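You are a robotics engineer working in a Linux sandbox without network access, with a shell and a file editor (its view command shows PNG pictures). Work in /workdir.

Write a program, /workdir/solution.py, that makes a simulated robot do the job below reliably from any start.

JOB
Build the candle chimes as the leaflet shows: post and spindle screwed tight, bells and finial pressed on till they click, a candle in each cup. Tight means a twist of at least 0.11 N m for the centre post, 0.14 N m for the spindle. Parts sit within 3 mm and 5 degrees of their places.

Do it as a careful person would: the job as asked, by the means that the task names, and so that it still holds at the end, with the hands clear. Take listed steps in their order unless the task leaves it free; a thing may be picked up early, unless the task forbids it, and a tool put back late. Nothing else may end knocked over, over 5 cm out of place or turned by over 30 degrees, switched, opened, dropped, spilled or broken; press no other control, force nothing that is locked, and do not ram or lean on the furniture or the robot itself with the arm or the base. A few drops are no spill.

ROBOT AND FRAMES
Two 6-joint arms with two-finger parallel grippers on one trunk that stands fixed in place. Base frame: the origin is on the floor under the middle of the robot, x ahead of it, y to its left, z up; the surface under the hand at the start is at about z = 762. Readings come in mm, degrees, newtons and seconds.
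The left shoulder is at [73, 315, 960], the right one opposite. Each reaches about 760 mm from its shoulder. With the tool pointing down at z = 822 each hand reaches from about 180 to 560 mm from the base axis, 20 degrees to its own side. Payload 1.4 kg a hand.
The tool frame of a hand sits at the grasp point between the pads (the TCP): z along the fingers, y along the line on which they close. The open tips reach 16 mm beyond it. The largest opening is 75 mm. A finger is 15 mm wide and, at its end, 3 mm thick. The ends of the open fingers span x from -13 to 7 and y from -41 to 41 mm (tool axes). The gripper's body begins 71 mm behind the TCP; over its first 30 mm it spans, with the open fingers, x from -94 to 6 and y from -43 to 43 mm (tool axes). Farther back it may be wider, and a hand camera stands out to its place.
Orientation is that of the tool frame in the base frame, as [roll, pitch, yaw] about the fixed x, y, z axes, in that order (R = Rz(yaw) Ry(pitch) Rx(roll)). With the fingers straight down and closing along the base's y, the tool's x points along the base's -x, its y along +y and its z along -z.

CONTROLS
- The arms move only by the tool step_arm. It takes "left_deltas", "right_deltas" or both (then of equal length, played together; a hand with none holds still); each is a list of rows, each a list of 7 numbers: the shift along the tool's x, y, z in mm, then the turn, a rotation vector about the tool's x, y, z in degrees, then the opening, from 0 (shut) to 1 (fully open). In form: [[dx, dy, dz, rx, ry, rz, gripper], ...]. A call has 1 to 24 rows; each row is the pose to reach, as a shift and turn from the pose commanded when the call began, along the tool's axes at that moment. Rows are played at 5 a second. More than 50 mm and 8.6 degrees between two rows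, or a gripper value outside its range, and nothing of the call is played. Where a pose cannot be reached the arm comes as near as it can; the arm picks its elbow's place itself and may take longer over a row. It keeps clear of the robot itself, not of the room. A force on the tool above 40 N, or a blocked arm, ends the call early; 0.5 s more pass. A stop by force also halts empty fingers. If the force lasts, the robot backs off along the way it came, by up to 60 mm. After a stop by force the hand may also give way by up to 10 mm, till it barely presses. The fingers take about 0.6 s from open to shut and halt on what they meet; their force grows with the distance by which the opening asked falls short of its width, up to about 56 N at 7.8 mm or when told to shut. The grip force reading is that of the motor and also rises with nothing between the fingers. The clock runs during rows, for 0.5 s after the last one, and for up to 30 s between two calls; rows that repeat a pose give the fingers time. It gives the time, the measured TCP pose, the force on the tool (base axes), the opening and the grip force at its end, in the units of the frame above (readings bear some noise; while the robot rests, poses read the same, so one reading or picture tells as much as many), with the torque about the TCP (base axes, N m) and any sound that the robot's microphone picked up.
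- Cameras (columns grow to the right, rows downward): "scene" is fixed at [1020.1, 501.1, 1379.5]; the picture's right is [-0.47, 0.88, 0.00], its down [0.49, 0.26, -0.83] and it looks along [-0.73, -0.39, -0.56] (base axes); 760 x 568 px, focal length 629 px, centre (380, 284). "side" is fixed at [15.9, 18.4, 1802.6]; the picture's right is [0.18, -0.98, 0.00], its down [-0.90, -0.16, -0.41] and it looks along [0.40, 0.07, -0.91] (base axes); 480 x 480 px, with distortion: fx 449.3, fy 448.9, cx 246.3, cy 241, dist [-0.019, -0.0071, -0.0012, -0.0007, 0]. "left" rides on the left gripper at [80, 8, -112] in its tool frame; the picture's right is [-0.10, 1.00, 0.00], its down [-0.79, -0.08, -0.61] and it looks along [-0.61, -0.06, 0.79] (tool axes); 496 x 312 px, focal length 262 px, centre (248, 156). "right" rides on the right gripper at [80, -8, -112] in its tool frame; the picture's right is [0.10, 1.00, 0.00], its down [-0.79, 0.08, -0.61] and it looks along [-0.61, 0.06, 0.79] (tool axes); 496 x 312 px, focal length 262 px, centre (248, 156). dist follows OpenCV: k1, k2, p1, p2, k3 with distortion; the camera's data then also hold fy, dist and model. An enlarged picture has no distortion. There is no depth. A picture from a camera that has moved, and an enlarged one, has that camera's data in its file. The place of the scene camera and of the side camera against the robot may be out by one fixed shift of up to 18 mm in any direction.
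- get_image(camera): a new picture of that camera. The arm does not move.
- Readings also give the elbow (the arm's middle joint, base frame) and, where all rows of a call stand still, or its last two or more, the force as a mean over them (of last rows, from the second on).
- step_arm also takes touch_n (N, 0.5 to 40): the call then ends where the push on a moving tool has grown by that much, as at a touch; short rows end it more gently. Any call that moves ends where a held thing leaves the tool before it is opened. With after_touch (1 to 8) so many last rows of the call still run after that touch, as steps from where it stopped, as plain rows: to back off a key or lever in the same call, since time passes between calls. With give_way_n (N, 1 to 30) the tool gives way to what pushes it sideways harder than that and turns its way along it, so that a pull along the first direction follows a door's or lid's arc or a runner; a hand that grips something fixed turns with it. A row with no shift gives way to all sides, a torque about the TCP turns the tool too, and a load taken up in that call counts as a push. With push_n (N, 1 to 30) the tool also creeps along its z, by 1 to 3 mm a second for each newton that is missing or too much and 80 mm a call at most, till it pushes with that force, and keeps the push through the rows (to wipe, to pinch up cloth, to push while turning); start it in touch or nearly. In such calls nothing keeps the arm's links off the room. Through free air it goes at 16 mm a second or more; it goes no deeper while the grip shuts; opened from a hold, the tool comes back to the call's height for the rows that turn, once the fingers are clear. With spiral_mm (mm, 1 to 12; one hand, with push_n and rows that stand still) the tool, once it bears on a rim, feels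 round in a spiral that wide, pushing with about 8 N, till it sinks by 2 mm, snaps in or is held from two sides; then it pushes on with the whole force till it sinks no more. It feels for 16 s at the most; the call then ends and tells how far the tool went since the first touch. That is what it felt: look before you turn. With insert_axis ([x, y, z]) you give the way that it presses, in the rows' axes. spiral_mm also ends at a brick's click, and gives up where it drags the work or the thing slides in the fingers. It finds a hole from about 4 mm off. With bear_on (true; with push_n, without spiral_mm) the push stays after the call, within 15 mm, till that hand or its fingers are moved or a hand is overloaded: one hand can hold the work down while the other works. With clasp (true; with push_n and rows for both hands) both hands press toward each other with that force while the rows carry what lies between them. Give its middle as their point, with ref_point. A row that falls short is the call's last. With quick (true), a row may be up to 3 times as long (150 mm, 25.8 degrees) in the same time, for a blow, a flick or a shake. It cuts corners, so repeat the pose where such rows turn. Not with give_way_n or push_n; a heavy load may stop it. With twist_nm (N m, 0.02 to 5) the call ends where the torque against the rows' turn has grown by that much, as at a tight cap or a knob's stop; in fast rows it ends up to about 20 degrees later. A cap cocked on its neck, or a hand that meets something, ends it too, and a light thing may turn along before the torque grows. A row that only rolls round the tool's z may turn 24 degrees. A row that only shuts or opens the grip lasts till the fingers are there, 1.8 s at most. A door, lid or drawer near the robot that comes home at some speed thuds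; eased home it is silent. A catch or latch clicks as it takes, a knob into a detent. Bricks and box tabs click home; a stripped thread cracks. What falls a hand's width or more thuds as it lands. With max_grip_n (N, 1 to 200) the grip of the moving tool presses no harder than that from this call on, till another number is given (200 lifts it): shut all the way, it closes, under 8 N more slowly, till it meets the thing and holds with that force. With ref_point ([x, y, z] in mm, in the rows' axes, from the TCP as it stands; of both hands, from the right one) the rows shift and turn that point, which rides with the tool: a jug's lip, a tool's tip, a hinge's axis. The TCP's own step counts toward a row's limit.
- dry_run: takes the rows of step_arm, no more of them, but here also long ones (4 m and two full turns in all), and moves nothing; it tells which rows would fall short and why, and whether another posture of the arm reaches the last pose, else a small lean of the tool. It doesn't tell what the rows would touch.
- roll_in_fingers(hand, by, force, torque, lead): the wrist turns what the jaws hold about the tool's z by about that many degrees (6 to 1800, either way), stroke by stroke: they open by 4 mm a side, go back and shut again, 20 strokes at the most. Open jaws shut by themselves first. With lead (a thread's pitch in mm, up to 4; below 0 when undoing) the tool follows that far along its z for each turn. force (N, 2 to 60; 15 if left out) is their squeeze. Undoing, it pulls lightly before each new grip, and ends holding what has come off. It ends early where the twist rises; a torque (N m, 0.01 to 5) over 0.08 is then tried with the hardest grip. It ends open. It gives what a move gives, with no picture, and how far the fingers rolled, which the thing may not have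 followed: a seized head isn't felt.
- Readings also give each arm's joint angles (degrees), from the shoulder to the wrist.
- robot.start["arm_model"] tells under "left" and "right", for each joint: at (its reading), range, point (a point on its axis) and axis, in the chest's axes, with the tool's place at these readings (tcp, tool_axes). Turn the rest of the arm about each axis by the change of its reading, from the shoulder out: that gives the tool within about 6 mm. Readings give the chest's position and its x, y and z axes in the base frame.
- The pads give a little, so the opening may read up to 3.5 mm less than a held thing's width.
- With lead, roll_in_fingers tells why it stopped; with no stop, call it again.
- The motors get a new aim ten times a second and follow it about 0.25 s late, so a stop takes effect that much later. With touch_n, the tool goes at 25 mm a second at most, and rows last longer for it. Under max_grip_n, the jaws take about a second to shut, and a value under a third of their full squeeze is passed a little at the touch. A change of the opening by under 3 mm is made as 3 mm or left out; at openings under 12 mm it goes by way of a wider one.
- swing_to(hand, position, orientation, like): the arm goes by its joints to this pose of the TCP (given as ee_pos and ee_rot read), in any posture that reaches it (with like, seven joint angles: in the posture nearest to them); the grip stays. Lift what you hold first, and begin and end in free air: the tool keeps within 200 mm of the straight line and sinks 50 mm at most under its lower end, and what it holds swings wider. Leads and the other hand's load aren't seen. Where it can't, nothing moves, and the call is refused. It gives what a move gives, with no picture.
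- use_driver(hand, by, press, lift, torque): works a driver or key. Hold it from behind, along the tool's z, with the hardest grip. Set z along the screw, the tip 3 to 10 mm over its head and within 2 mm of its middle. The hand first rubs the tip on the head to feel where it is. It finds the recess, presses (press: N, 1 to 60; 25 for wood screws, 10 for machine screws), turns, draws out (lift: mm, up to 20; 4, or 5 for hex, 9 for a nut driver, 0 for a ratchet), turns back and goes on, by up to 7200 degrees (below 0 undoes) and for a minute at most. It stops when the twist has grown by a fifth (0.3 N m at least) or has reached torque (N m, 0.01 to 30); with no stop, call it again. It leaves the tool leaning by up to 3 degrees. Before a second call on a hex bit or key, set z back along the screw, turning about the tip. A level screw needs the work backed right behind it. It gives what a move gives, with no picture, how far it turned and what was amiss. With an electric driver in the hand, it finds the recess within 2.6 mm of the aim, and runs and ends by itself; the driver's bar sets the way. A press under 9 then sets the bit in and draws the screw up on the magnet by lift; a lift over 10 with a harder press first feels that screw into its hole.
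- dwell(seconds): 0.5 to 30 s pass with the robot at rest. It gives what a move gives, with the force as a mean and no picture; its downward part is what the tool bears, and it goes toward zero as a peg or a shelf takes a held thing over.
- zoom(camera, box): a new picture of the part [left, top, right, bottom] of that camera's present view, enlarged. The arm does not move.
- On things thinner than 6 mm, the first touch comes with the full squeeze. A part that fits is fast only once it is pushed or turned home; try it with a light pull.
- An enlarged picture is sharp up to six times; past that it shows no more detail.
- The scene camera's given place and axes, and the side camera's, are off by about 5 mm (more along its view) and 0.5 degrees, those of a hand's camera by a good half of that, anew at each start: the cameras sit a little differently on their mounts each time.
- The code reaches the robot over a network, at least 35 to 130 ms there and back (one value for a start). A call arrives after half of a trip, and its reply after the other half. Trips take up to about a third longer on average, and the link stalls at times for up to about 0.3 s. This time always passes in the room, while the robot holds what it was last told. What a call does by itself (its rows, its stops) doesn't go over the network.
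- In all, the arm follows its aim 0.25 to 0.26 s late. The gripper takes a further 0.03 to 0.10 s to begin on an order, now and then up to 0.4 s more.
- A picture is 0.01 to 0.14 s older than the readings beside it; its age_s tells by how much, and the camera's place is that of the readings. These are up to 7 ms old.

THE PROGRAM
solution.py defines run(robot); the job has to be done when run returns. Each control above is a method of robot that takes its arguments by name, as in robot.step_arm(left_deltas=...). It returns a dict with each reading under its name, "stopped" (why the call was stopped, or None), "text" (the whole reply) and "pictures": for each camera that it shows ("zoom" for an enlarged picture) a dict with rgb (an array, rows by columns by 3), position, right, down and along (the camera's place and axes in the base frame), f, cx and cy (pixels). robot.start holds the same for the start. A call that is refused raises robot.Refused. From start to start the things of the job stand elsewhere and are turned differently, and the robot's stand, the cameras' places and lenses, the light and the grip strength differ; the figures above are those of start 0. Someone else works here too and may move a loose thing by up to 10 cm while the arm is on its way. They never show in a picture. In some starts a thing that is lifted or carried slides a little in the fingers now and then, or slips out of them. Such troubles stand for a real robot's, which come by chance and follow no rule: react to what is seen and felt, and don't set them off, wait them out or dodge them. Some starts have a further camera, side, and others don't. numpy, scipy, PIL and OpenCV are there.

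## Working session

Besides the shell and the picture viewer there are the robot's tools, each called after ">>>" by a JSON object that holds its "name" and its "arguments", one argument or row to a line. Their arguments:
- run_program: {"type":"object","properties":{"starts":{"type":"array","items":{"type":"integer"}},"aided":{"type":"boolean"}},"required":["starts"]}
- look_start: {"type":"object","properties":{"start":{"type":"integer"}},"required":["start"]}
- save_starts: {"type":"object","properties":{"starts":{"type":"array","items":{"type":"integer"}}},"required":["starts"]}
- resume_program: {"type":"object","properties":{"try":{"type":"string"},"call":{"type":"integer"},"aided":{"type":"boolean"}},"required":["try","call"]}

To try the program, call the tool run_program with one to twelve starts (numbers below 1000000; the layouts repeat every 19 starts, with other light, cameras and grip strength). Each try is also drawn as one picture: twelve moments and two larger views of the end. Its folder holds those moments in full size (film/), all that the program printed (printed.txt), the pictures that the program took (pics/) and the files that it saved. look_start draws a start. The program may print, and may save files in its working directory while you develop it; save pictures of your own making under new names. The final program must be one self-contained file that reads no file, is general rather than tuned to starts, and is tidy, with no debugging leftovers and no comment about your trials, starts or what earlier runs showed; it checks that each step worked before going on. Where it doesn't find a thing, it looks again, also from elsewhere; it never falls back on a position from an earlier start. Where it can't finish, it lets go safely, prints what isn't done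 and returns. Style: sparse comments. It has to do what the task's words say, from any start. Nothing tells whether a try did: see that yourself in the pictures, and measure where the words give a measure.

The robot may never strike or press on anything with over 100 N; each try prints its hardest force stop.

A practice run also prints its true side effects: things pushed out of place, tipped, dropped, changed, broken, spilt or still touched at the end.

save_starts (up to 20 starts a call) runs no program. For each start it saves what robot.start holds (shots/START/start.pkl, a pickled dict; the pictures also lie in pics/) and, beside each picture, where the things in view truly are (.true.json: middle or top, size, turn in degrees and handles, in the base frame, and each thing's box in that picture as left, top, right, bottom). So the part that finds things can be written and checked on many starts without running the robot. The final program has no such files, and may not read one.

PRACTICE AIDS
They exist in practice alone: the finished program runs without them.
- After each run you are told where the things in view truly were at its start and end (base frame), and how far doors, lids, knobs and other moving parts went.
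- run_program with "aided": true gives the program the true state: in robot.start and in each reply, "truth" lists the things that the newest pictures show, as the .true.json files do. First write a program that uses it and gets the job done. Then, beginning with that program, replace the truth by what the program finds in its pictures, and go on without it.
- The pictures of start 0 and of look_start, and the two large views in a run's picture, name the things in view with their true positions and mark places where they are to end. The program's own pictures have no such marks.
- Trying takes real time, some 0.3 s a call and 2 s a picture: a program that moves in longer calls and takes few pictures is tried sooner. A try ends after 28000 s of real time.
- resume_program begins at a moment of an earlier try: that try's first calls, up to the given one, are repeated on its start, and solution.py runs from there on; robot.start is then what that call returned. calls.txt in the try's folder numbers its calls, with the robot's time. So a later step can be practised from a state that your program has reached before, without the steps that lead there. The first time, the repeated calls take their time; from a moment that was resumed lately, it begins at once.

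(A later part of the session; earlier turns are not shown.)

```bash
cd /workdir && cat src/cell.py
```

```text
class Trouble(Exception):
    pass


class Cell:
    """The robot, what is believed about the table, and moving and looking among it."""

    def __init__(self, robot):
        self.robot, self.belief, self.shapes = robot, Belief(), make_shapes()
        self.random = np.random.default_rng(0)
        self.arms = [Arm(side, robot.start, self.belief) for side in ("left", "right")]
        self.cameras = {arm.name: arm.camera for arm in self.arms}
        self.frames = {}
        for name, picture in robot.start["pictures"].items():
            if name not in self.cameras:
                self.cameras[name] = self.belief.add(Node(picture_pose(picture), name=name), doubt(10, 0.6))
            self.frames[name] = View(picture, self.cameras[name])
        self.fixed = [name for name in self.cameras if name not in ("left", "right")]
        self.stand = Node(np.eye(4), None, Shape(20).box((-80, -440, 780), (146, 440, 858), DARK, False)
                          .box((-40, -40, 858), (40, 40, 1500), DARK, False), "stand")
        self.things, self.sounds, self.floor = [], [], 0.0

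    def other(self, arm):
        return self.arms[1 - self.arms.index(arm)]

    def bodies(self):
        return self.things + [self.stand] + [body for arm in self.arms for body in arm.bodies()]

    def cloud(self, arm, without=(), alone=False):
        bodies = self.things + [self.stand] + ([] if alone else self.other(arm).bodies())
        return np.vstack([apply(b.world(), b.shape.cloud) for b in bodies if b is not arm.held and b not in without])

    def call(self, name, **arguments):
        try:
            reply = getattr(self.robot, name)(**{k: v for k, v in arguments.items() if v is not None})
        except self.robot.Refused as refusal:
            raise Trouble(f"{name} was refused: {refusal}")
        if "heard" in reply:
            self.sounds.append(str(reply["heard"]))
        if "left_ee_pos" in reply:
            for arm in self.arms:
                arm.read(reply)
        return reply

    def rows(self, arm, aims):
        here = inv(arm.linkage.forward(arm.aimed))
        steps = [here @ arm.linkage.forward(q) for q in aims]
        return [[*map(float, T[:3, 3]), *map(float, np.degrees(rotvec(T[:3, :3]))), arm.grip] for T in steps]

    def command(self, arm, aims, **options):
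        """Aim the motors at these joint angles, a row each. Gives why the arm stopped short, or None."""
        path = [arm.aimed]
        for q in aims:
            count = int(max(np.divide(gap(arm.linkage.forward(path[-1]), arm.linkage.forward(q)), (46, 8.2))) * 1.01) + 1
            path += list(np.linspace(path[-1], q, count + 1)[1:])
        path = path[1:]
        while path:
            rows = list(itertools.takewhile(lambda row: np.linalg.norm(row[3:6]) < 170, self.rows(arm, path[:24])))
            reply = self.call("step_arm", **{arm.name + "_deltas": rows}, **options)
            arm.aimed, path = path[len(rows) - 1], path[len(rows):]
            stop = reply["stopped"] or ("out of reach" if "out of reach" in reply["text"] else None)
            if stop:
                if "now the measured one" not in stop:
                    self.anchor(arm, reply)
                arm.aimed, arm.lead = arm.q, np.zeros(6)
            if arm.held and arm.opening < 2.5:
                raise Trouble(f"the {arm.held.name} has slipped out")
            if stop:
                return stop
        return None

    def anchor(self, arm, reply):
        """Make the commanded pose the measured one."""
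        position, orientation, like = ([float(v) for v in reply[arm.name + key]] for key in ("_ee_pos", "_ee_rot", "_joint angles"))
        with contextlib.suppress(Trouble):
            self.call("swing_to", hand=arm.name, position=position, orientation=orientation, like=like)

    def allowed(self, arm, q):
        """Whether the robot would take this posture, which it doesn't too near its own body."""
        rows = self.rows(arm, np.linspace(arm.aimed, q, 7)[1:])
        short = re.search(r"fall short: ([^(]*)", self.call("dry_run", **{arm.name + "_deltas": rows})["text"])
        return not short or str(len(rows)) not in short.group(1)

    def play(self, arm, path, rest=1, push=None, **options):
        """Go through these joint readings, aiming past them by what friction holds back and by a push (newtons, point)."""
        far = np.clip(np.abs(np.degrees(path[-1] - arm.q)) / 3, 0, 1)
        lead = (1 - far) * arm.lead + far * arm.FRICTION * np.sign(path[-1] - ([arm.q] + path)[-min(len(path), 5) - 1])
        old = arm.aimed - arm.q
        leads = [lead + (push[0] * arm.bend(q, push[1]) if push else 0) for q in path]
        aims = [q + old + (leads[k] - old) * min(1, (k + 1) / min(len(path), 3)) for k, q in enumerate(path)]
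        stop = self.command(arm, aims + aims[-1:] * rest, **options)
        if not stop and not push:
            arm.lead = np.clip((lead + arm.aimed - arm.q) / 2, -0.016, 0.016)
        return stop

    def straight(self, arm, A, B, step=30.0, turn=7.0, slack=0.0):
        """Joint readings along a straight line of the tool, or None if it leaves the arm's reach."""
        distance, angle = gap(A, B)
        count = int(max(distance / step, angle / turn)) + 1
        path = [arm.solve(blend(A, B, (k + 1) / count), slack) for k in range(count)]
        return None if any(q is None for q in path) else path

    def line(self, arm, T, step=30.0, turn=7.0, **options):
        path = self.straight(arm, arm.tool(), T, step, turn, slack=-4.0)
        if path is None:
            raise Trouble("out of reach")
        return self.play(arm, path, **options)

    def settle(self, arm, T, within=0.8, tries=4):
        for _ in range(tries):
            distance, angle = gap(arm.tool(), T)
            if distance < within and angle < 0.7 * within:
                break
            if self.line(arm, T, step=8, touch_n=18 if distance > 6 else None):
                break

    def jaws(self, arm, width, rest=1, **options):
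        arm.grip = float(np.clip(width / Arm.STROKE, 0, 1))
        self.command(arm, [arm.aimed] * rest, **options)

    def load(self, arm):
        if arm.held is None:
            return None
        low, high = arm.held.shape.corners.min(0), arm.held.shape.corners.max(0)
        return Shape(99).box(low, high, DARK, False), arm.held.T

    def between(self, arm, a, b, step):
        """Readings from a to b, so close that no part of the hand goes much farther than step between them."""
        distance = np.abs(b - a) @ [420, 420, 380, 240, 170, 110]
        count = int(0.75 * distance / step) + 1
        return [a + (b - a) * (k + 1) / count for k in range(count)]

    def route(self, arm, goal, margin):
        """Corners of a way in joint space that keeps the margin, or what its ends allow of it."""
        cloud, load, start = self.cloud(arm), self.load(arm), arm.q
        ends = [(arm.tool(q), arm.clearance(q, arm.opening, cloud, load, self.floor)) for q in (start, goal)]

        def free(q):
            T = arm.tool(q)
            need = min(margin, *(room - 1.5 + 0.12 * max(0.0, sum(gap(T, end)) - 15) for end, room in ends))
            return arm.clearance(q, arm.opening, cloud, load, self.floor) >= need

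        def clear(a, b):
            path = self.between(arm, a, b, 14)
            return all(free(path[k]) for k in self.random.permutation(len(path)))

        if clear(start, goal):
            return [start, goal]
        trees = [[(start, None)], [(goal, None)]]
        spread = np.radians([18, 18, 22, 30, 12, 25])
        for attempt in range(700):
            grown, far = trees[attempt % 2], trees[1 - attempt % 2]
            seed = grown[self.random.integers(len(grown))][0]
            if attempt < 12 or self.random.random() < 0.3:
                q = arm.solve(shifted(arm.tool(seed), self.random.normal([-10, 0, 55], [25, 25, 30])), 4)
            else:
                q = seed + (far[0][0] - seed) * self.random.random() * 0.6 + self.random.normal(0, spread) * self.random.random()
            if q is None or arm.linkage.slack(q) < 4 or not free(q):
                continue
            near = min(grown, key=lambda n: np.abs(n[0] - q).sum())
            if not clear(near[0], q):
                continue
            grown.append((q, near))
            for link in sorted(far, key=lambda n: np.abs(n[0] - q).sum())[:2]:
                if clear(q, link[0]):
                    corners = (ancestors(grown[-1])[::-1] + ancestors(link))[::1 if grown is trees[0] else -1]
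                    k = 0
                    while k < len(corners) - 2:
                        if clear(corners[k], corners[k + 2]):
                            del corners[k + 1]
                        else:
                            k += 1
                    return corners
        return None

    def travel(self, arm, T, margin=24.0):
        goal = arm.solve(T, -4)
        if goal is None:
            raise Trouble("out of reach")
        corners = self.route(arm, goal, margin) or self.route(arm, goal, margin / 2)
        if corners is None:
            raise Trouble("no free way")
        path = []
        for a, b in zip(corners[:-1], corners[1:]):
            fine = self.between(arm, a, b, 3)
            poses, last = [arm.linkage.forward(q) for q in fine], arm.linkage.forward(a)
            for k, q in enumerate(fine):
                ease = min(1.0, 0.45 + min(k, len(fine) - k) / 35)
                if k == len(fine) - 1 or max(np.divide(gap(last, poses[k + 1]), (42, 7.8))) > ease:
                    path.append(q)
                    last = poses[k]
        if self.play(arm, path):
            raise Trouble("the arm was stopped on its way")

    def rise(self, arm, height):
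        """Go straight up by this much, or as far of it as the arm reaches."""
        for part in (1, 0.75, 0.5, 0.25):
            path = self.straight(arm, arm.tool(), shifted(arm.tool(), UP * height * part), 10, slack=-4.0)
            if path:
                return self.play(arm, path)
        return "out of reach"

    def park(self, arm):
        T = pose([250, 470 * arm.sign, 985], tool_rot(40 * arm.sign, 10))
        if gap(arm.tool(), T)[0] > 60:
            self.travel(arm, T)

    def shoot(self, camera, bodies=None, margin=8.0):
        """A picture, enlarged to these bodies with a margin in mm; None if they are out of view."""
        frame = self.frames[camera]
        if bodies is None:
            return View(self.call("get_image", camera=camera)["pictures"][camera], frame.camera)
        uv, depth = frame.pixels(np.vstack([apply(b.world(), b.shape.corners) for b in bodies]))
        if depth.min() < 20 or frame.inside(uv).mean() < 0.2:
            return None
        M = pixel_rates(self.belief, frame, bodies[0], bodies[0].shape.corners.mean(0))
        pad = margin * frame.f / depth.mean() + 2.5 * np.sqrt(np.diag(M @ self.belief.P @ M.T))
        low, high = np.maximum(uv.min(0) - pad, 0), np.minimum(uv.max(0) + pad, frame.size)
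        half = frame.size * np.clip(((high - low) / frame.size).max(), 1 / 6, 1) / 2
        middle = np.clip((low + high) / 2, half, frame.size - half)
        box = [*map(float, middle - half), *map(float, middle + half)]
        return View(self.call("zoom", camera=camera, box=box)["pictures"]["zoom"], frame.camera)

    def seen_share(self, camera, body):
        """The share of the body's surface that nothing else hides from the camera."""
        frame = self.frames[camera]
        points = apply(body.world(), body.shape.cloud[::len(body.shape.cloud) // 60 + 1])
        uv, depth = frame.pixels(points)
        back = (frame.eye() - points) / np.linalg.norm(frame.eye() - points, axis=1)[:, None]
        hidden = blocked([b for b in self.bodies() if b is not body], points + back, frame.eye() - back * 24)
        return float(np.mean(frame.inside(uv, 4) & (depth > 30) & (hidden == 0)))

    def match(self, view, body, least=0.45):
        """Fit a body to a picture, and keep the result only if the picture bears it out. Gives its support."""
        saved = self.belief.save()
        trace = register(self.belief, view, body, self.bodies())
        if trace is None or trace.support() < least or trace.surprise > 6.5:
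            self.belief.restore(saved)
            return None if trace is None else 0.0
        return trace.support()

    def follow(self, view, body):
        """Match a body, allowing that it may have slid in the fingers or on the table."""
        before, hand = self.belief.save(), next((arm for arm in self.arms if arm.held is body), None)
        firm = self.match(view, body, 0.33 if hand else 0.45)
        if firm is None or firm > 0.72:
            return firm
        after = self.belief.save()
        self.belief.restore(before)
        if hand:
            self.belief.loosen(body, doubt([4, 0.2, 4], [1, 8, 2]), hand.tool() @ pose(PAD))
        else:
            root = body.chain()[-1]
            self.belief.loosen(root, doubt([7, 7, 0], [0, 0, 6]), pose(root.middle()))
        slid = self.match(view, body, max(0.5, firm + 0.1))
        if not slid:
            self.belief.restore(after)
        return slid or firm

    def look(self, camera, bodies, also=()):
        """Measure the bodies, and others that happen to be in the picture. Gives the support of each."""
        view = self.shoot(camera, bodies)
        if view is None:
            return [None] * len(bodies)
        for arm in self.arms:
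            if arm.name == camera:
                for finger in arm.fingers:
                    self.match(view, finger, 0.6)
        support = {body: self.follow(view, body) for body in sorted(bodies, key=lambda b: -len(b.shape.cloud))}
        for body in also if any(support.values()) else []:
            if body not in bodies and body.name not in ("leaflet", "rack"):
                self.match(view, body, 0.55)
        return [support[body] for body in bodies]

    def second_look(self, bodies):
        """Measure the bodies with the fixed camera that sees them best."""
        shares = {camera: min(self.seen_share(camera, body) for body in bodies) for camera in self.fixed}
        camera = max(shares, key=shares.get)
        return self.look(camera, bodies) if shares[camera] > 0.2 else [None] * len(bodies)

    def watch(self, arm, bodies, also=()):
        """The better support of each body from two cameras; None for one that neither has in view."""
        pairs = zip(self.look(arm.name, bodies, also), self.second_look(bodies))
        return [max((s for s in pair if s is not None), default=None) for pair in pairs]


def ancestors(node):
    return [node[0]] + (ancestors(node[1]) if node[1] else [])
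```

```bash
cd /workdir && cat src/find.py
```

```text
Rest = collections.namedtuple("Rest", "tilt period step")
UPRIGHT = Rest(0, 360, 360)
RESTS = dict(base=[UPRIGHT], rack=[Rest(0, 180, 7.5)], wheel=[Rest(0, 40, 10)], post=[UPRIGHT, Rest(91, 360, 8)],
             arm=[Rest(0, 180, 7.5)], spindle=[Rest(90, 360, 10), UPRIGHT], finial=[Rest(95, 360, 15), UPRIGHT],
             bell=[UPRIGHT, Rest(110, 360, 24)], candle=[Rest(90, 360, 8)])
CORES = dict(base=9, rack=26, wheel=60, post=83, arm=6, spindle=8, finial=15, bell=12, candle=50)
SPINS = dict(base=range(0, 90, 15), post=(0, 15, 30), wheel=(0, 40, 80))
SLOTS = (-67.5, -22.5, 22.5, 67.5)
TALLEST = 145.0


def within_reach(points):
    return (points[..., 0] > 150) & (points[..., 0] < 760) & (np.abs(points[..., 1]) < 620)


class Chart:
    """A picture made ready for a search: its edges by kind and direction, and where the robot hides the table."""

    def __init__(self, view, screens, arm):
        self.live, self.view, self.arm, self.q = view, copy.copy(view), arm, arm and arm.q
        self.refresh()
        self.grid = np.stack(np.meshgrid(*(np.arange(n, dtype=np.float32) for n in view.size)), -1)
        coarse = self.grid[2::4, 2::4]
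        rays = view.ray(coarse.reshape(-1, 2))
        hidden = blocked(screens, view.eye() + rays * 24, view.eye() + rays * 1500, -3) > 0
        self.hidden = cv2.resize(hidden.reshape(coarse.shape[:2]).astype(np.uint8), view.size, interpolation=cv2.INTER_NEAREST) > 0
        normals = [level(22.5 * k)[:2] for k in range(16)]
        jumps = np.array([np.linalg.norm(self.step(view.colour, n), axis=2) for n in normals])
        plain = 255 * jumps / (jumps + 7) * (jumps / (jumps.max(0) + 1e-3)) ** 3
        self.edges = [np.uint8([p * (0.1 + 0.9 * np.clip(self.step(view.tint[..., k], 2.5 * n) / 0.13, 0, 1))
                                for p, n in zip(plain, normals)]) for k in (0, 1)] + [np.uint8(0.8 * plain)]
        self.widened = {}

    def refresh(self):
        """Place the camera where it stood for this picture, by all that has been learnt since."""
        T = self.live.camera.T
        self.view.camera = Node(self.arm.tool(self.q) @ T if self.arm else T)

    def step(self, image, n):
        inner, outer = (cv2.remap(image, self.grid + np.float32(s * n), None, cv2.INTER_LINEAR, None, cv2.BORDER_REPLICATE)
                        for s in (-1, 1))
        return inner - outer

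    def score(self, points, across, stuff, shifts, tolerance):
        """How well an outline lies on the picture's edges at each shift; what is out of view counts little."""
        view = self.view
        uv, depth = view.pixels(points + shifts[:, None])
        normal = view.pixels(points + across + shifts.mean(0))[0] - view.pixels(points + shifts.mean(0))[0]
        direction = np.round(np.arctan2(normal[:, 1], normal[:, 0]) * 8 / np.pi).astype(int) % 16
        radius = int(np.clip(round(tolerance * view.f / max(np.median(depth), 100)), 1, 7))
        u, v = np.moveaxis(np.clip(np.round(uv), 0, view.size - 1).astype(int), -1, 0)
        kinds = np.select([(stuff == BRASS) | (stuff == WOOD), stuff == WAX], [0, 1], 2)
        strength = np.zeros(u.shape)
        for kind in np.unique(kinds):
            if (kind, radius) not in self.widened:
                self.widened[kind, radius] = np.array([cv2.dilate(e, np.ones((2 * radius + 1,) * 2)) for e in self.edges[kind]])
            k = kinds == kind
            strength[:, k] = self.widened[kind, radius][direction[k], v[:, k], u[:, k]] / 255
        return np.where(view.inside(uv, 3) & (depth > 30) & ~self.hidden[v, u], strength, 0.2).mean(1)

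    def spots(self, name, known):
        """Pixels of this part's colour that no known thing accounts for."""
        tint = self.view.tint
        if name == "bell":
            dark = np.uint8(np.clip((tint[..., 2] + 2.1) * 200, 0, 255))
            mask = (dark > cv2.medianBlur(dark, 41) + 12.0) & (tint[..., 0] < 0.16) & (tint[..., 1] < 0.2)
        else:
            mask = tint[..., 1] > 0.2 if name == "candle" else tint[..., 0] > 0.16
        stride = 3 if name in ("base", "rack") else 2
        mask = (cv2.dilate(mask.astype(np.uint8), np.ones((5, 5), np.uint8)) > 0) & ~self.hidden
        uv = self.grid[::stride, ::stride][mask[::stride, ::stride]]
        ground = self.view.at_height(uv, TABLE + 5)
        uv, ground = (a[np.linalg.norm(ground - self.view.eye(), axis=1) < 2000] for a in (uv, ground))
        return uv[blocked(known, np.broadcast_to(self.view.eye(), ground.shape), ground, -2) == 0]

    def guesses(self, family, known, rests):
        """Scores and poses, best first, in which the first body, with those that it carries, may lie on the table."""
        body, found = family[0], []
        uv, core = self.spots(body.name, known), UP * CORES[body.name]
        for rest in rests:
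            R = rot([0, np.radians(rest.tilt), 0])
            height = TABLE - ((body.shape.corners - core) @ R.T)[:, 2].min()
            places = self.view.at_height(uv, height)
            places = places[within_reach(places)]
            tiles = np.unique(np.round(places[:, :2] / 130), axis=0, return_inverse=True)[1].ravel()
            for tile, yaw in itertools.product(np.unique(tiles), np.arange(0, rest.period, rest.step)):
                here = places[tiles == tile]
                body.T = pose(here.mean(0), yaw_rot(yaw) @ R) @ pose(-core)
                scores = self.score(*outline(family, self.view.eye()), here - here.mean(0), 1.5 + np.ptp(body.shape.corners) / 90)
                found.append((float(scores.max()), shifted(body.T, here[scores.argmax()] - here.mean(0))))
        return sorted(found, key=lambda guess: -guess[0])


def outline(family, eye):
    """Points on the outer outline of these bodies, the outward direction there, and their stuff."""
    parts = []
    for body in family:
        T = body.world()
        rows = body.shape.edges(apply(inv(T), eye), np.ptp(body.shape.corners) / 22)
        parts.append(np.c_[apply(T, rows[:, :3]), rows[:, 3:6] @ T[:3, :3].T, rows[:, 6:9] @ T[:3, :3].T, rows[:, 10]])
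    rows = np.vstack(parts)
    rows = rows[np.any(rows[:, 6:9] != 0, axis=1)]
    p = rows[:, :3]
    back = (eye - p) / np.linalg.norm(eye - p, axis=1)[:, None]
    across = np.cross(back, rows[:, 3:6])
    across *= (np.sign((across * rows[:, 6:9]).sum(1)) / np.maximum(np.linalg.norm(across, axis=1), 1e-9))[:, None]
    keep = np.flatnonzero(blocked(family, p + 1.5 * across - 300 * back, p + 1.5 * across + 300 * back) == 0)
    keep = keep[np.linspace(0, len(keep) - 1, min(len(keep), 110)).astype(int)]
    return p[keep], across[keep], rows[keep, 9].astype(int)


def leaflet_pose(charts):
    """The pose at which the rim of the leaflet's card lies best on the edges of all these pictures."""
    corners = np.array([(-210, -96, 0), (210, -96, 0), (210, 54, 265), (-210, 54, 265)], float)
    sides = list(zip(corners, np.roll(corners, -1, axis=0)))
    rim = np.vstack([np.linspace(a, b, 20)[1:-1] for a, b in sides])
    across = np.repeat([unit((a + b) / 2 - corners.mean(0)) for a, b in sides], 18, axis=0)
    best = (0.0, np.array([700.0, 0.0, TABLE]), -90.0)
    for step, counts, turns in ((12, (20, 32), np.arange(-40, 41, 4)), (4, (4, 4), np.arange(-4, 5))):
        _, middle, heading_so_far = best
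        shifts = np.array(list(itertools.product(*(range(-n, n + 1) for n in counts), [0]))) * step
        options = []
        for yaw in heading_so_far + turns:
            R = yaw_rot(yaw)
            scores = np.mean([chart.score(rim @ R.T + middle, across @ R.T, np.full(len(rim), PAPER), shifts, 0.4 * step + 2)
                              for chart in charts], axis=0)
            options.append((float(scores.max()), middle + shifts[scores.argmax()], yaw))
        best = max(options, key=lambda option: option[0])
    return pose(best[1], yaw_rot(best[2]))


class Finder(Cell):
    """Finds the parts on the table."""

    def __init__(self, robot):
        super().__init__(robot)
        names = ["base", "leaflet", "rack", "wheel", "post", "arm", "spindle", "finial"] + ["bell"] * 2 + ["candle"] * 4
        self.parts = [self.belief.add(Node(np.eye(4), None, self.shapes[name], name), doubt(1, 1)) for name in names]
        self.base, self.leaflet, self.rack = self.parts[:3]
        for candle, x in zip(self.named("candle"), SLOTS):
            self.belief.put(candle, pose([x, 0, 6]), doubt([0.8, 0.8, 0.4], [1, 1, 1]), self.rack)

    def named(self, name):
        return [part for part in self.parts if part.name == name]

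    def family(self, part):
        return [part] + [other for other in self.parts if part in other.chain()[1:]]

    def missing(self):
        return [part for part in self.parts if part not in self.things and part.parent is None and part is not self.leaflet]

    def forget(self, part):
        self.things = [thing for thing in self.things if part not in thing.chain()]

    def chart(self, camera):
        arm = next((arm for arm in self.arms if arm.name == camera), None)
        return Chart(self.shoot(camera), [body for body in self.bodies() if body not in self.things], arm)

    def suppose(self, part, T, view):
        """Put the part where a picture suggests, sure of its place in that picture alone."""
        lying = tilt(T) > 45
        self.belief.put(part, T, doubt([30, 30, 0.5 if lying else 0.15], [2, 2, 7] if lying else [0.15, 0.15, 6]))
        core = UP * CORES[part.name]
        scale = view.f / np.linalg.norm(apply(T, core) - view.eye())
        self.belief.measure(pixel_rates(self.belief, view, part, core), np.zeros(2), np.full(2, 2 * scale + 1))

    def stands_apart(self, view, part):
        """Whether most of what lies around the part in the picture is bare table."""
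        points, across, _ = outline([part], view.eye())
        uv = view.pixels(points + 5 * across)[0]
        rays = view.ray(uv)
        others = [body for body in self.bodies() if body is not part]
        free = view.inside(uv) & (blocked(others, view.eye() + 24 * rays, view.at_height(uv, TABLE + 1), -2) == 0)
        tint = view.tint[uv[free, 1].astype(int), uv[free, 0].astype(int)]
        return np.all(tint < [0.05, 0.2, -1.45], axis=1).sum() > 0.6 * max(free.sum(), len(uv) / 2)

    def fit_family(self, view, part):
        supports = [self.match(view, body, 0.35) for body in self.family(part)]
        if part is self.rack and len(supports) > 1:
            return min(support or 0.0 for support in supports[1:])
        if part.name in ("spindle", "finial", "bell", "candle") and not self.stands_apart(view, part):
            return 0.0
        return supports[0] or 0.0

    def confirm(self, chart, part, poses, least):
        """Try these poses on an enlarged picture and keep the best, if the picture bears it out."""
        before, camera = self.belief.save(), chart.live.camera.name
        self.things += self.family(part)
        self.suppose(part, poses[0], chart.live)
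        view = self.shoot(camera, self.family(part)) if self.seen_share(camera, part) > 0.45 else None
        best = (least, None)
        for T in poses if view else []:
            self.belief.restore(before)
            self.suppose(part, T, chart.live)
            support = self.fit_family(view, part)
            if support > best[0]:
                best = (support, self.belief.save())
        self.belief.restore(best[1] or before)
        if best[1] is None:
            self.forget(part)
        return best[1] is not None

    def detect(self, chart, part, least, fallen=False):
        chart.refresh()
        guesses = chart.guesses(self.family(part), self.things, RESTS[part.name][:None if fallen else 1])
        core = UP * CORES[part.name]
        for _ in range(3):
            if not guesses or guesses[0][0] < least - 0.18:
                return False
            top, first = guesses[0]
            near = [np.linalg.norm(apply(T, core) - apply(first, core)) < 30 for _, T in guesses]
            poses = []
            for score, T in itertools.compress(guesses, near):
                if score > 0.75 * top and len(poses) < 3 and all(gap(T, other)[1] > 35 for other in poses):
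                    poses.append(T)
            poses = [P for T in poses for P in spun(T, SPINS.get(part.name, [0]) if tilt(T) < 45 else [0])]
            if self.confirm(chart, part, poses, least):
                return True
            guesses = [guess for guess, close in zip(guesses, near) if not close]
        return False

    def azimuth(self, arm, point):
        return heading(point - arm.mount[:3, 3])

    def visit(self, arm, point, yaw, pitch):
        """Point the hand's camera at this point from a safe height, as near to that yaw and pitch as can be."""
        cloud, load = self.cloud(arm, alone=True), self.load(arm)
        for share, more, distance in itertools.product((1, 0.5), (0, 15, 30), (310, 360, 420)):
            R = tool_rot(self.azimuth(arm, point) + yaw * share, pitch + more)
            T = pose(point - R @ (arm.camera.T[:3, 3] + distance * unit([-0.36, 0, 1])), R)
            q = arm.solve(T, 5)
            if q is not None and arm.clearance(q, arm.opening, cloud, load, self.floor) > 35:
                with contextlib.suppress(Trouble):
                    self.park(self.other(arm))
                    self.travel(arm, T, 30)
                    return True
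        return False

    def scan(self, camera, least, fallen):
        chart = self.chart(camera)
        for thing in self.things:
            if thing.name in ("base", "wheel", "post", "arm"):
                self.match(chart.live, thing, 0.6)
        for part in self.missing():
            self.detect(chart, part, least, fallen)

    def search(self, near, fallen):
        """Look for what is missing, with the fixed cameras and then from place to place with those on the hands."""
        spots = [np.array([x, y, TABLE]) for x in (250, 410, 560) for y in (-300, -110, 90, 290, 480)]
        spots.sort(key=lambda spot: np.linalg.norm(spot - near) + 400 * ((spot[1] > 0) != (near[1] > 0)) * (not fallen))
        for least, yaw in ((0.68, 0), (0.58, 45)):
            for place in self.fixed + spots:
                if not self.missing():
                    return
                if isinstance(place, str):
                    self.scan(place, least, fallen)
                    continue
                arm = self.arms[int(place[1] < 0)]
                if self.visit(arm, place, yaw * arm.sign, 0):
                    self.scan(arm.name, least, fallen)
            for arm in self.arms:
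                self.park(arm)
        if self.missing():
            raise Trouble("not found: " + ", ".join(part.name for part in self.missing()))

    def survey(self):
        """Find everything, and learn how the arms and cameras truly stand against it."""
        charts, self.floor = [], TALLEST

        def take(camera):
            charts.append(self.chart(camera))
            if self.base in self.things:
                self.match(charts[-1].live, self.base, 0.55)
            else:
                self.detect(charts[-1], self.base, 0.66)

        def place_leaflet():
            for chart in charts:
                chart.refresh()
            self.leaflet.T = leaflet_pose(charts)

        for arm in self.arms[::-1]:
            self.park(self.other(arm))
            for x, y, z, pitch in ((230, 130, 990, -4), (250, 90, 1000, 20), (285, 90, 990, 48)):
                self.travel(arm, pose([x, y * arm.sign, z], tool_rot(-15 * arm.sign, pitch)))
                take(arm.name)
        self.park(self.arms[0])
        for camera in self.fixed:
            take(camera)
        place_leaflet()
        self.things.append(self.leaflet)
        self.search(np.array([400, 200, TABLE]), False)
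        self.floor = 0.0
        for arm in self.arms:
            for yaw, pitch in ((0, 25), (-55, 5), (55, 5)):
                if self.visit(arm, self.base.middle(), yaw, pitch):
                    self.look(arm.name, [self.base], self.things)
        place_leaflet()
```

```bash
cd /workdir && cat src/handle.py
```

```text
FINGER_EDGE = np.array([[5.9, 0, 16], [-6.7, 0, 16], [7, 0, -13.4]])

Grip = collections.namedtuple("Grip", "width lowest force leans step")
GRIPS = dict(post=Grip(20.5, 69.0, 25, (0, 15, 30, 45), 45), candle=Grip(12.4, 58.0, 12, (0, 15, 30, 45, 60), 20),
             arm=Grip(18.0, 2.5, 25, (0, -12, 15, 30, 42), 180), bell=Grip(14.0, 16.8, 50, (10, 0, 20, 28, 45), 20),
             wheel=Grip(16.0, 61.0, 25, (0, 15, 30, 45, 55), 20), spindle=Grip(21.0, 1.0, 30, (0, -12, 30, 45, 60), 45),
             finial=Grip(18.0, 1.5, 50, (12, 20, 25, 30, 36, 45), 20))
LYING_LEANS = (55, 68, 78, 90, 105, -35, -45)
TURNING_LEANS = (90, -90, 75, -75, 105, -105, 60, -60, 120, -120)


class Lost(Trouble):
    def __init__(self, part):
        super().__init__(f"the {part.name} isn't where it was")
        self.part = part


def grip_on(name, yaw, pitch, beyond=np.inf):
    """The tool's pose in the frame of a part; its fingers reach no farther than beyond past the part's axis."""
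    R = tool_rot(yaw, pitch)
    edge = (FINGER_EDGE - PAD) @ R.T
    back = max(0.0, edge[:, 0].max() - beyond)
    return pose(UP * (GRIPS[name].lowest - edge[:, 2].min()) - R @ PAD - [back, 0, 0], R)


def grips_for(part, lying_leans=LYING_LEANS):
    """Grips in the part's frame, each with how awkward it is."""
    grip, T = GRIPS[part.name], part.world()
    if tilt(T) < 45:
        return [(grip_on(part.name, yaw, pitch), abs(pitch - grip.leans[0]))
                for pitch in grip.leans for yaw in range(0, 360, grip.step)]
    down = pose(R=yaw_rot(heading(-T[2, :3])))
    beyond = apply(T, UP * (grip.lowest + 7))[2] - TABLE - 2
    return [(down @ grip_on(part.name, 0 if pitch > 0 else 180, pitch, beyond), abs(abs(pitch) - 80)) for pitch in lying_leans]


def headroom(part, G):
    """How far a grip must be raised for the fingertips to be well over the part."""
    top = apply(part.world(), part.shape.cloud)[:, 2].max()
    return max(45.0, top + 15 - apply(part.world() @ G, FINGER_EDGE)[:, 2].min())


def offset(part, holder, local):
    return inv(holder.world() @ local) @ part.world()


class Handler(Finder):
    """Takes parts up and sets them down."""

    def rate(self, arm, T, rise, opening, cloud):
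        """How good a pose of the tool is, with the way up from it; None if it is not possible."""
        q, above = arm.solve(T, 5), arm.solve(shifted(T, UP * rise), 4)
        if q is None or above is None:
            return None
        room = min(arm.clearance(p, opening, cloud, floor=-6) for p in (q, above))
        slack = min(map(arm.linkage.slack, (q, above)))
        if room < 0.5:
            return None
        twist = 0.03 * abs(np.degrees(q[5])) + 0.1 * abs(np.degrees(q[4]) - 90)
        return 12 * np.log(min(room, 15)) + 6 * np.log(min(slack, 25)) - twist

    def picks(self, arm, part, grips):
        """Scores and grips by which this hand can take the part, the best of each lean."""
        cloud, best = self.cloud(arm, alone=True), {}
        for G, awkward in grips:
            score = self.rate(arm, part.world() @ G, headroom(part, G), GRIPS[part.name].width + 22, cloud)
            key = round(tilt(G)), part.name == "arm" and G[0, 0] > 0, tilt(part.world()) > 45 and G[2, 0] > 0
            if score is not None and score - 0.15 * awkward > best.get(key, [-np.inf])[0]:
                best[key] = (score - 0.15 * awkward, G)
        return list(best.values())

    def best_seat(self, arm, part, G, seats, rise):
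        """The score and the seat that suit this grip best, or None."""
        cloud = self.cloud(arm, [part], alone=True)
        rated = [(self.rate(arm, seat @ G, rise, GRIPS[part.name].width + 10, cloud), seat) for seat in seats]
        return max((option for option in rated if option[0] is not None), key=lambda option: option[0], default=None)

    def first_allowed(self, options):
        """Of rows of score, hand, tool poses and more, the best whose poses the robot would take."""
        for option in sorted(options, key=lambda option: -option[0])[:10]:
            arm = option[1]
            self.park(self.other(arm))
            if all(q is not None and self.allowed(arm, q) for q in map(arm.solve, option[2])):
                return option
        return None

    def grip_options(self, part, seats, rise):
        options = []
        for arm in self.arms:
            for here, G in self.picks(arm, part, grips_for(part)):
                there = self.best_seat(arm, part, G, seats, rise)
                if there:
                    options.append((here + there[0], arm, [part.world() @ G, there[1] @ G], G))
        return options

    def places(self, part, rest):
        """Poses like rest, shifted and turned, in which the part has free table around it; each with the shift."""
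        cloud = np.vstack([apply(thing.world(), thing.shape.cloud) for thing in self.things if thing is not part])
        middle = apply(rest, part.shape.corners.mean(0))
        radius = np.hypot(*(apply(rest, part.shape.corners) - middle).T[:2]).max()
        for distance, direction in [(0, 0), *itertools.product((70, 140, 220), range(0, 360, 45))]:
            x, y, _ = place = middle + level(direction) * distance
            if 220 < x < 540 and -320 < y < 440 and np.hypot(*(cloud - place).T[:2]).min() > radius + 18:
                for yaw in range(0, 360, 30):
                    yield shifted(turned_about(rest, middle, UP * np.radians(yaw)), place - middle), distance

    def turning_options(self, part, seats, rise):
        """Ways to lay the part down elsewhere, so that it can then be taken as its seat needs."""
        width, options, onward = GRIPS[part.name].width + 22, [], []
        clouds = {arm: self.cloud(arm, [part], alone=True) for arm in self.arms}
        for arm, (G, awkward) in itertools.product(self.arms, grips_for(part)):
            there = self.best_seat(arm, part, G, seats, rise)
            if there:
                onward.append((there[0] - 0.15 * awkward, arm, G))
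        onward = sorted(onward, key=lambda way: -way[0])[:4]
        picks = [(arm, *pick) for arm in self.arms
                 for pick in sorted(self.picks(arm, part, grips_for(part, TURNING_LEANS)), key=lambda pick: -pick[0])[:2]]
        for place, distance in self.places(part, part.world()):
            again = [(self.rate(arm, place @ G, 45, width, clouds[arm]), there) for there, arm, G in onward]
            then = max((here + there for here, there in again if here is not None), default=None)
            for arm, here, G in picks if then else []:
                down = self.rate(arm, place @ G, 45, width, clouds[arm])
                if down is not None:
                    options.append((min(here + down, then) + 0.3 * then - 0.02 * distance, arm, [part.world() @ G, place @ G], G, place))
        return options

    def check(self, arm, part):
        """Make sure that the part is where it is thought to be, from just over it."""
        support = self.watch(arm, [part], self.things)[0] or 0.0
        if part.parent is None and (support < 0.6 or tilt(part.world()) > 45):
            before, was = self.belief.save(), part.world()
            self.forget(part)
            if not self.detect(self.chart(arm.name), part, max(0.58, support + 0.05), True):
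                self.belief.restore(before)
                self.things += self.family(part)
            elif np.linalg.norm((was - part.world())[:3, 2:] * [60, 1]) > 15:
                raise Trouble(f"the {part.name} has been moved")
            else:
                part.T = pose(part.T[:3, 3], rot(np.cross(was[:3, 2], part.T[:3, 2])) @ was[:3, :3]) if part.name != "arm" else part.T
                return
        if support < 0.5:
            raise Lost(part)

    def approach(self, arm, part, G):
        """Bring the open hand down around the part, looking on the way."""
        self.park(self.other(arm))
        self.jaws(arm, GRIPS[part.name].width + 24)
        self.travel(arm, shifted(part.world() @ G, UP * headroom(part, G)))
        self.check(arm, part)
        for height in (16, 2):
            if self.line(arm, shifted(part.world() @ G, UP * height), step=8, touch_n=18):
                raise Trouble(f"the hand met something over the {part.name}")
            if self.look(arm.name, [part], self.things if height > 2 else ())[0] == 0 and not self.second_look([part])[0]:
                raise Lost(part)
        self.settle(arm, part.world() @ G, 1.0, 3)

    def close(self, arm, part, force):
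        self.jaws(arm, 0, rest=3, max_grip_n=force)
        if not -4.5 < arm.opening - GRIPS[part.name].width < 3:
            raise Trouble(f"the fingers missed the {part.name}")

    def grasp(self, arm, part, G):
        self.approach(arm, part, G)
        self.close(arm, part, GRIPS[part.name].force)
        self.rest = part.world()
        self.belief.hand_over(part, arm.hand)
        arm.held = part
        self.belief.loosen(part, doubt([0.8, 3, 0.8], [3, 1.5, 5]), arm.tool() @ pose(PAD))
        for z in (0, 20):
            point = apply(part.T, apply(inv(part.T), PAD) * UP + UP * z)
            M = (at_frame(arm.tool() @ pose(point)) @ self.belief.relative(part, arm.hand))[1:2]
            self.belief.measure(M, -point[1:2], [0.3])

    def lift(self, arm, part, G):
        self.grasp(arm, part, G)
        self.rise(arm, 44)
        self.look(arm.name, [part])

    def take(self, part, seats, rise):
        """Get the part into a hand that can bring it to one of the seats, laying it anew first if need be."""
        for arm in self.arms:
            if arm.held is part:
                if self.best_seat(arm, part, inv(part.T), seats, rise - 10):
                    return arm
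                self.put_aside(arm)
        direct = self.first_allowed(self.grip_options(part, seats, rise))
        if (direct is None or direct[0] < 68) and part.parent is None:
            turning = self.first_allowed(self.turning_options(part, seats, rise))
            if turning and (direct is None or turning[0] / 1.3 > direct[0] + 8):
                _, arm, _, G, place = turning
                self.lift(arm, part, G)
                self.set_down(arm, place)
                direct = self.first_allowed(self.grip_options(part, seats, rise))
        if direct is None:
            raise Trouble(f"no way to take the {part.name}")
        self.lift(direct[1], part, direct[3])
        return direct[1]

    def set_down(self, arm, place):
        part = arm.held
        self.travel(arm, shifted(place @ inv(part.T), UP * 45))
        self.look(arm.name, [part])
        self.line(arm, shifted(place @ inv(part.T), UP * 8), step=8, touch_n=18)
        self.sink(arm, Node(np.eye(4)), place)
        self.release(arm, None, doubt([3, 3, 3], [4, 4, 6]))
        self.belief.tie(part, None, place, [np.inf] * 6 if tilt(place) > 45 else [np.inf, np.inf, 0.3, 0.3, 0.3, np.inf])
        self.check(arm, part)

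    def put_aside(self, arm):
        """Set the held part down on the table as it lay before."""
        part = arm.held
        rest = shifted(self.rest, UP * (TABLE - apply(self.rest, part.shape.corners)[:, 2].min()))
        best = self.best_seat(arm, part, inv(part.T), [place for place, _ in self.places(part, rest)], 45)
        if best is None:
            raise Trouble(f"no place to set the {part.name} down")
        self.set_down(arm, best[1])

    def aim(self, arm, seat):
        """The tool's pose that puts the held part on the seat; one that is round keeps its heading."""
        T = arm.held.world()
        R = seat[:3, :3] if arm.held.name == "arm" else rot(np.cross(T[:3, 2], seat[:3, 2])) @ T[:3, :3]
        return pose(seat[:3, 3], R) @ inv(arm.held.T)

    def sink(self, arm, holder, local):
        """Go down in short steps till the part is seated or something holds it up."""
        def height():
            return arm.held.world()[2, 3] - (holder.world() @ local)[2, 3]

        goal = height()
        while goal > -3.5 and height() - goal < 5.5:
            goal = max(goal - 3.0, -3.5)
            self.line(arm, shifted(self.aim(arm, holder.world() @ local), UP * goal), step=1.6, rest=0)

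    def release(self, arm, holder, cov):
        part, G = arm.held, inv(arm.held.T)
        self.belief.hand_over(part, holder)
        arm.held = None
        self.command(arm, [arm.q + arm.lead / 2])
        self.jaws(arm, GRIPS[part.name].width + 16, rest=3)
        self.belief.loosen(part, cov, pose(part.middle()))
        self.rise(arm, headroom(part, G))
```

```bash
cd /workdir && cat src/job.py
```

```text
Fit = collections.namedtuple("Fit", "holder landing home depth over play")
FITS = dict(post=Fit("base", 26.0, 22.0, 7.2, 7.2, 0.2), candle=Fit("base", 10.0, 10.0, 17.5, 17.5, 1.2),
            arm=Fit("post", 115.2, 115.2, 21.8, 21.8, 0.4), spindle=Fit("post", 133.0, 127.0, 4.0, 4.0, 0.2),
            bell=Fit("arm", 8.0, 7.0, 9.0, 18.4, 0.5), wheel=Fit("spindle", 8.0, 8.0, 22.0, 72.0, 1.0),
            finial=Fit("wheel", 79.2, 78.2, 9.8, 9.8, 0.5))
TORQUES = dict(post=0.5, spindle=0.37)
ANY_WAY = range(0, 360, 20)


class Job(Handler):
    """Builds the chimes."""

    def holder(self, part):
        return self.named(FITS[part.name].holder)[0]

    def hover(self, arm, holder, local, height):
        """Line the held part up at this height over its seat, which is at local in the holder's frame."""
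        part = arm.held
        for _ in range(7):
            self.belief.loosen(part, doubt([0.2, 0, 0.2], [0, 0.3, 0]), arm.tool() @ pose(PAD))
            if self.watch(arm, [part, holder], self.things)[1] == 0 and not any(self.watch(arm, [self.base])):
                raise Lost(self.base)
            seen = offset(part, holder, local)
            for _ in range(5):
                now = offset(part, holder, local)
                if np.hypot(*now[:2, 3]) < 0.7 and tilt(now) < 1.0 and -1.2 < now[2, 3] - height < 2.5:
                    break
                above = height + 0.25 * max(0.0, now[2, 3] - height - 4)
                self.line(arm, shifted(self.aim(arm, holder.world() @ local), UP * above), step=5, rest=0)
            if np.hypot(*seen[:2, 3]) < 1.6 and tilt(seen) < 1.6 and seen[2, 3] < height + 5:
                break

    def enter(self, arm, holder, local):
        """Lower the held part onto its seat; where it stands on the rim, try again a little aside."""
        part, depth = arm.held, FITS[arm.held.name].depth
        for attempt in range(9):
            aside = shifted(local, level(137.5 * attempt) * 0.55 * np.sqrt(max(0, attempt - 1)))
            self.hover(arm, holder, aside, depth + 3.5)
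            self.sink(arm, holder, aside)
            self.watch(arm, [part, holder])
            left = offset(part, holder, local)[2, 3]
            if left < min(depth / 2, 3.0):
                return
            self.line(arm, shifted(arm.tool(), UP * (depth + 4 - left)), step=3, rest=0)
        raise Trouble(f"the {part.name} would not go on")

    def bring(self, part, spot, yaws):
        """Fetch the part and lower it onto its holder at this spot. Gives the hand that holds it there."""
        fit, holder = FITS[part.name], self.holder(part)

        def seats():
            return spun(holder.world() @ pose([*spot, fit.landing]), yaws)

        arm = self.take(part, seats(), fit.over + 16)
        best = self.best_seat(arm, part, inv(part.T), seats(), fit.over + 6)
        if best is None:
            raise Trouble(f"the {part.name} lies badly in the hand")
        local = inv(holder.world()) @ best[1]
        self.travel(arm, shifted(best[1] @ inv(part.T), UP * (fit.over + 16)))
        self.enter(arm, holder, local)
        return arm

    def leave(self, arm, spot, height):
        """Let go of the part on its holder, and see that it stays there."""
        part, holder = arm.held, self.holder(arm.held)
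        self.release(arm, holder, doubt([1, 1, 1.5], [2, 2, 3]))
        self.verify(arm, part, spot, height)

    def verify(self, arm, part, spot, height):
        holder, play, local = self.holder(part), FITS[part.name].play, pose([*spot, height])
        if not self.watch(arm, [part, holder], self.things)[0]:
            raise Lost(part)
        off = offset(part, holder, local)
        if np.hypot(*off[:2, 3]) > 3.5 or abs(off[2, 3]) > 2.5 or tilt(off) > 5:
            raise Trouble(f"the {part.name} doesn't sit right")
        self.belief.tie(part, holder, local, [play, play, 0.5, 2 * play, 2 * play, np.inf])

    def place(self, part, spot=(0, 0), yaws=ANY_WAY):
        self.leave(self.bring(part, spot, yaws), spot, FITS[part.name].home)

    def place_arm(self, part):
        """The arm lies midway between the candles."""
        between = heading((inv(self.holder(part).world()) @ self.base.world())[:3, 0])
        self.place(part, yaws=between + np.arange(0, 360, 90))
        if abs(wrap(heading((inv(self.base.world()) @ part.world())[:3, 0]), 90)) > 3:
            raise Trouble("the arm lies askew")

    def bear(self, arm, part, newtons, home):
        """Push straight down on the part; the joints stay near home, their angles before the push."""
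        goal = 0.3 * home + 0.7 * arm.q + newtons * arm.bend(arm.q, part.world()[:3, 3])
        return self.command(arm, list(np.linspace(arm.aimed, goal, 4)[1:]) + [goal])

    def swing(self, arm, part, angle, newtons=0.0, **options):
        """Turn the tool about the part's axis by this angle, pushing down; gives why it stopped short."""
        start, axis = arm.tool(), part.world()[:3, 3]
        steps = np.linspace(0, angle, int(abs(angle) / 7.8) + 2)[1:]
        path = [arm.solve(turned_about(start, axis, UP * np.radians(a)), -4) for a in steps]
        path = list(itertools.takewhile(lambda q: q is not None, path))
        return self.play(arm, path, rest=0, push=newtons and (newtons, axis), **options) if path else "out of reach"

    def start_thread(self, part):
        arm = self.bring(part, (0, 0), ANY_WAY)
        cloud, turn = self.cloud(arm), 0
        while turn < 48:
            q = arm.solve(turned_about(arm.tool(), part.world()[:3, 3], -UP * np.radians(turn + 8)), 4)
            if q is None or arm.clearance(q, arm.opening + 16, cloud) < 5 or not self.allowed(arm, q):
                break
            turn += 8
        self.swing(arm, part, -turn, twist_nm=0.2)
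        self.leave(arm, (0, 0), FITS[part.name].landing)

    def arc(self, arm, part, pitch):
        """The widest range of headings through which the open hand can turn about an upright part."""
        cloud, width = self.cloud(arm, alone=True), GRIPS[part.name].width
        runs = [[]]
        for yaw in self.azimuth(arm, part.middle()) + np.arange(-104, 105, 8):
            q = arm.solve(pose(part.world()[:3, 3]) @ grip_on(part.name, yaw, pitch), 7)
            if q is not None and arm.clearance(q, width + 18, cloud) > 3.5:
                runs[-1].append(yaw)
            else:
                runs.append([])
        return max(runs, key=len)

    def tighten(self, arm, part, room):
        """Push down, so that the base can't turn along, and turn on by degrees. Tells whether the twist was reached."""
        self.jaws(arm, 0, rest=2, max_grip_n=200)
        start, home, axis, torque = arm.tool(), arm.q, part.world()[:3, 3], TORQUES[part.name]
        newtons, angle = min(12.0, 0.85 * arm.most_push(home, axis)), 0.0
        for share in (0.35, 0.7, 1):
            self.bear(arm, part, newtons * share, home)
        while angle < room and arm.torque[2] < torque:
            angle += 1.0 if arm.torque[2] > 0.18 else 2.5
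            q = arm.solve(turned_about(start, axis, -UP * np.radians(angle)), -4)
            if q is None or self.command(arm, [q + newtons * arm.bend(q, axis)] * 2):
                break
        tight = arm.torque[2] >= torque
        self.bear(arm, part, newtons / 2, arm.q)
        return tight

    def screw(self, part):
        """Turn the part down stroke by stroke till it is tight."""
        grip, holder = GRIPS[part.name], self.holder(part)

        def at(yaw):
            return pose(part.world()[:3, 3]) @ grip_on(part.name, yaw, pitch)

        def facing():
            return arc[0] + wrap(heading(arm.tool()[:3, 1]) - 90 - arc[0] - 90) + 90

        arcs = [(arm, pitch, self.arc(arm, part, pitch)) for arm in self.arms for pitch in grip.leans]
        arm, pitch, arc = max(arcs, key=lambda option: min(len(option[2]), 23) - abs(option[1]) / 10)
        self.park(self.other(arm))
        for end in (0, -1):
            while len(arc) > 4 and not self.allowed(arm, arm.solve(shifted(at(arc[end]), -UP * 12), -30)):
                arc.pop(end)
        if len(arc) < 5:
            raise Trouble(f"no room to turn the {part.name}")
        arc = arc[(len(arc) - 23) // 2:][:23] if len(arc) > 23 else arc
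        self.approach(arm, part, inv(part.world()) @ at(arc[len(arc) // 2]))
        for _ in range(int(3000 / (arc[-1] - arc[0] - 10)) + 3):
            self.swing(arm, part, arc[-1] - facing())
            if not any(self.look(arm.name, [part, holder], self.things)) and not any(self.second_look([part, holder])):
                raise Lost(part)
            self.settle(arm, at(facing()), 1.0, 3)
            self.close(arm, part, 25)
            self.bear(arm, part, 4, arm.q)
            stop = self.swing(arm, part, arc[0] + 8 - facing(), 4, twist_nm=0.18)
            tight = stop and self.tighten(arm, part, min(28, facing() - arc[0]))
            self.bear(arm, part, 0, arm.q)
            self.jaws(arm, grip.width + 20, rest=2)
            self.belief.loosen(part, doubt([0, 0, 0.5], [0, 0, 20]))
            self.belief.loosen(self.base, doubt([2, 2, 0], [0, 0, 7]) if stop else doubt([1, 1, 0], [0, 0, 1.5]))
            if tight:
                self.rise(arm, headroom(part, inv(part.world()) @ arm.tool()))
                self.watch(arm, [self.base], self.things)
                return self.verify(arm, part, (0, 0), FITS[part.name].home)
        raise Trouble(f"the {part.name} doesn't get tight")

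    def press(self, part, spot):
        """Press the part till it clicks, with a steep grip; the wrist is too soft for any other."""
        arm = next((arm for arm in self.arms if arm.held is part), None)
        if arm and arm.most_push(arm.q, part.world()[:3, 3]) < 20:
            self.leave(arm, spot, FITS[part.name].landing)
            arm = None
        if arm is None:
            options = [(score + 3 * min(26, arm.most_push(arm.solve(part.world() @ G), part.world()[:3, 3])), arm, [part.world() @ G], G)
                       for arm in self.arms for score, G in self.picks(arm, part, grips_for(part))]
            best = self.first_allowed(options)
            if best is None:
                raise Trouble(f"no way to press the {part.name}")
            arm = best[1]
            self.grasp(arm, part, best[3])
        home, most, newtons = arm.q, min(31.0, arm.most_push(arm.q, part.world()[:3, 3])), 0.0
        while newtons < most and not self.clicked():
            newtons = min(most, newtons + (4 if newtons < 12 else 2.5))
            if self.bear(arm, part, newtons, home):
                newtons = 0.0
                break
        for share in (0.6, 0.3, 0):
            self.bear(arm, part, newtons * share, home)
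        self.leave(arm, spot, FITS[part.name].home)
        if not self.clicked():
            raise Trouble(f"the {part.name} didn't click")

    def clicked(self):
        return any("snap" in sound or "click" in sound for sound in self.sounds)

    def press_on(self, part, spot=(0, 0)):
        if not self.sits(part, spot):
            self.sounds.clear()
            self.bring(part, spot, ANY_WAY)
        self.press(part, spot)

    def screw_on(self, part):
        if not self.sits(part, (0, 0)):
            self.start_thread(part)
        self.screw(part)

    def sits(self, part, spot):
        """Whether the part is on its holder, if not yet home."""
        if part.parent is not self.holder(part):
            return False
        off = offset(part, part.parent, pose([*spot, FITS[part.name].landing]))
        return np.hypot(*off[:2, 3]) < 3.5 and off[2, 3] < 2.5 and tilt(off) < 8

    def recover(self, trouble):
        """Back away upward, and find again what has got lost."""
        lost = [trouble.part] if isinstance(trouble, Lost) else []
        for arm in self.arms:
            with contextlib.suppress(Trouble):
                self.command(arm, [arm.q] * 3)
            if arm.held and arm.opening < 2.5:
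                self.belief.hand_over(arm.held, None)
                lost.append(arm.held)
                arm.held = None
            if arm.held is None:
                self.jaws(arm, max(arm.opening + 6, 40), rest=2)
            self.rise(arm, max(30, TABLE + TALLEST + 60 - arm.tool()[2, 3]))
        for part in lost:
            root, near = part.chain()[-1], part.middle() * [1, 1, 0] + UP * TABLE
            if root is not part and self.stays(root):
                self.belief.hand_over(part, None)
                root = part
            self.forget(root)
            self.floor = TALLEST
            try:
                self.search(near, True)
            finally:
                self.floor = 0.0

    def stays(self, root):
        arm = self.arms[int(root.middle()[1] < 0)]
        self.visit(arm, root.middle(), 0, 15)
        return any(support and support > 0.55 for support in self.watch(arm, self.family(root)[:3]))

    def persist(self, action, *arguments):
        trouble = None
        for _ in range(6):
            try:
                if trouble:
                    self.recover(trouble)
                if self.missing():
                    break
                return action(*arguments)
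            except Trouble as new:
                trouble = new
        raise trouble

    def steps(self):
        """The leaflet's steps, in its order."""
        post, arm, spindle, wheel, finial = (self.named(name)[0] for name in ("post", "arm", "spindle", "wheel", "finial"))
        candles, bells = self.named("candle"), self.named("bell")
        cups = [level(45 + 90 * k)[:2] * CUP_RADIUS for k in range(4)]
        cups.sort(key=lambda cup: -np.linalg.norm(apply(self.base.world(), [*cup, 0]) - self.rack.middle() + [150, 0, 0]))
        return ([("post screwed tight", self.screw_on, post)]
                + [(f"candle {k + 1} in its cup", self.place, candles[k], cups[k]) for k in range(4)]
                + [("bell arm on the post", self.place_arm, arm), ("spindle screwed tight", self.screw_on, spindle)]
                + [(f"bell {k + 1} pressed on", self.press_on, bells[k], (side * PEG_RADIUS, 0)) for k, side in enumerate((1, -1))]
                + [("vane wheel on the spindle", self.place, wheel), ("finial pressed on", self.press_on, finial)])

    def withdraw(self):
        for arm in self.arms:
            if arm.held:
                with contextlib.suppress(Trouble):
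                    self.put_aside(arm)
            arm.held = None
            with contextlib.suppress(Trouble):
                self.jaws(arm, max(arm.opening + 6, 40), rest=2)
                self.rise(arm, 30)
                self.park(arm)


def run(robot):
    job = Job(robot)
    left = [("everything",)]
    try:
        job.survey()
        left = job.steps()
        while left:
            job.persist(*left[0][1:])
            left.pop(0)
    except Trouble as trouble:
        print(f"Stopped, because {trouble}. Not done: {', '.join(step[0] for step in left)}.")
    job.withdraw()
```

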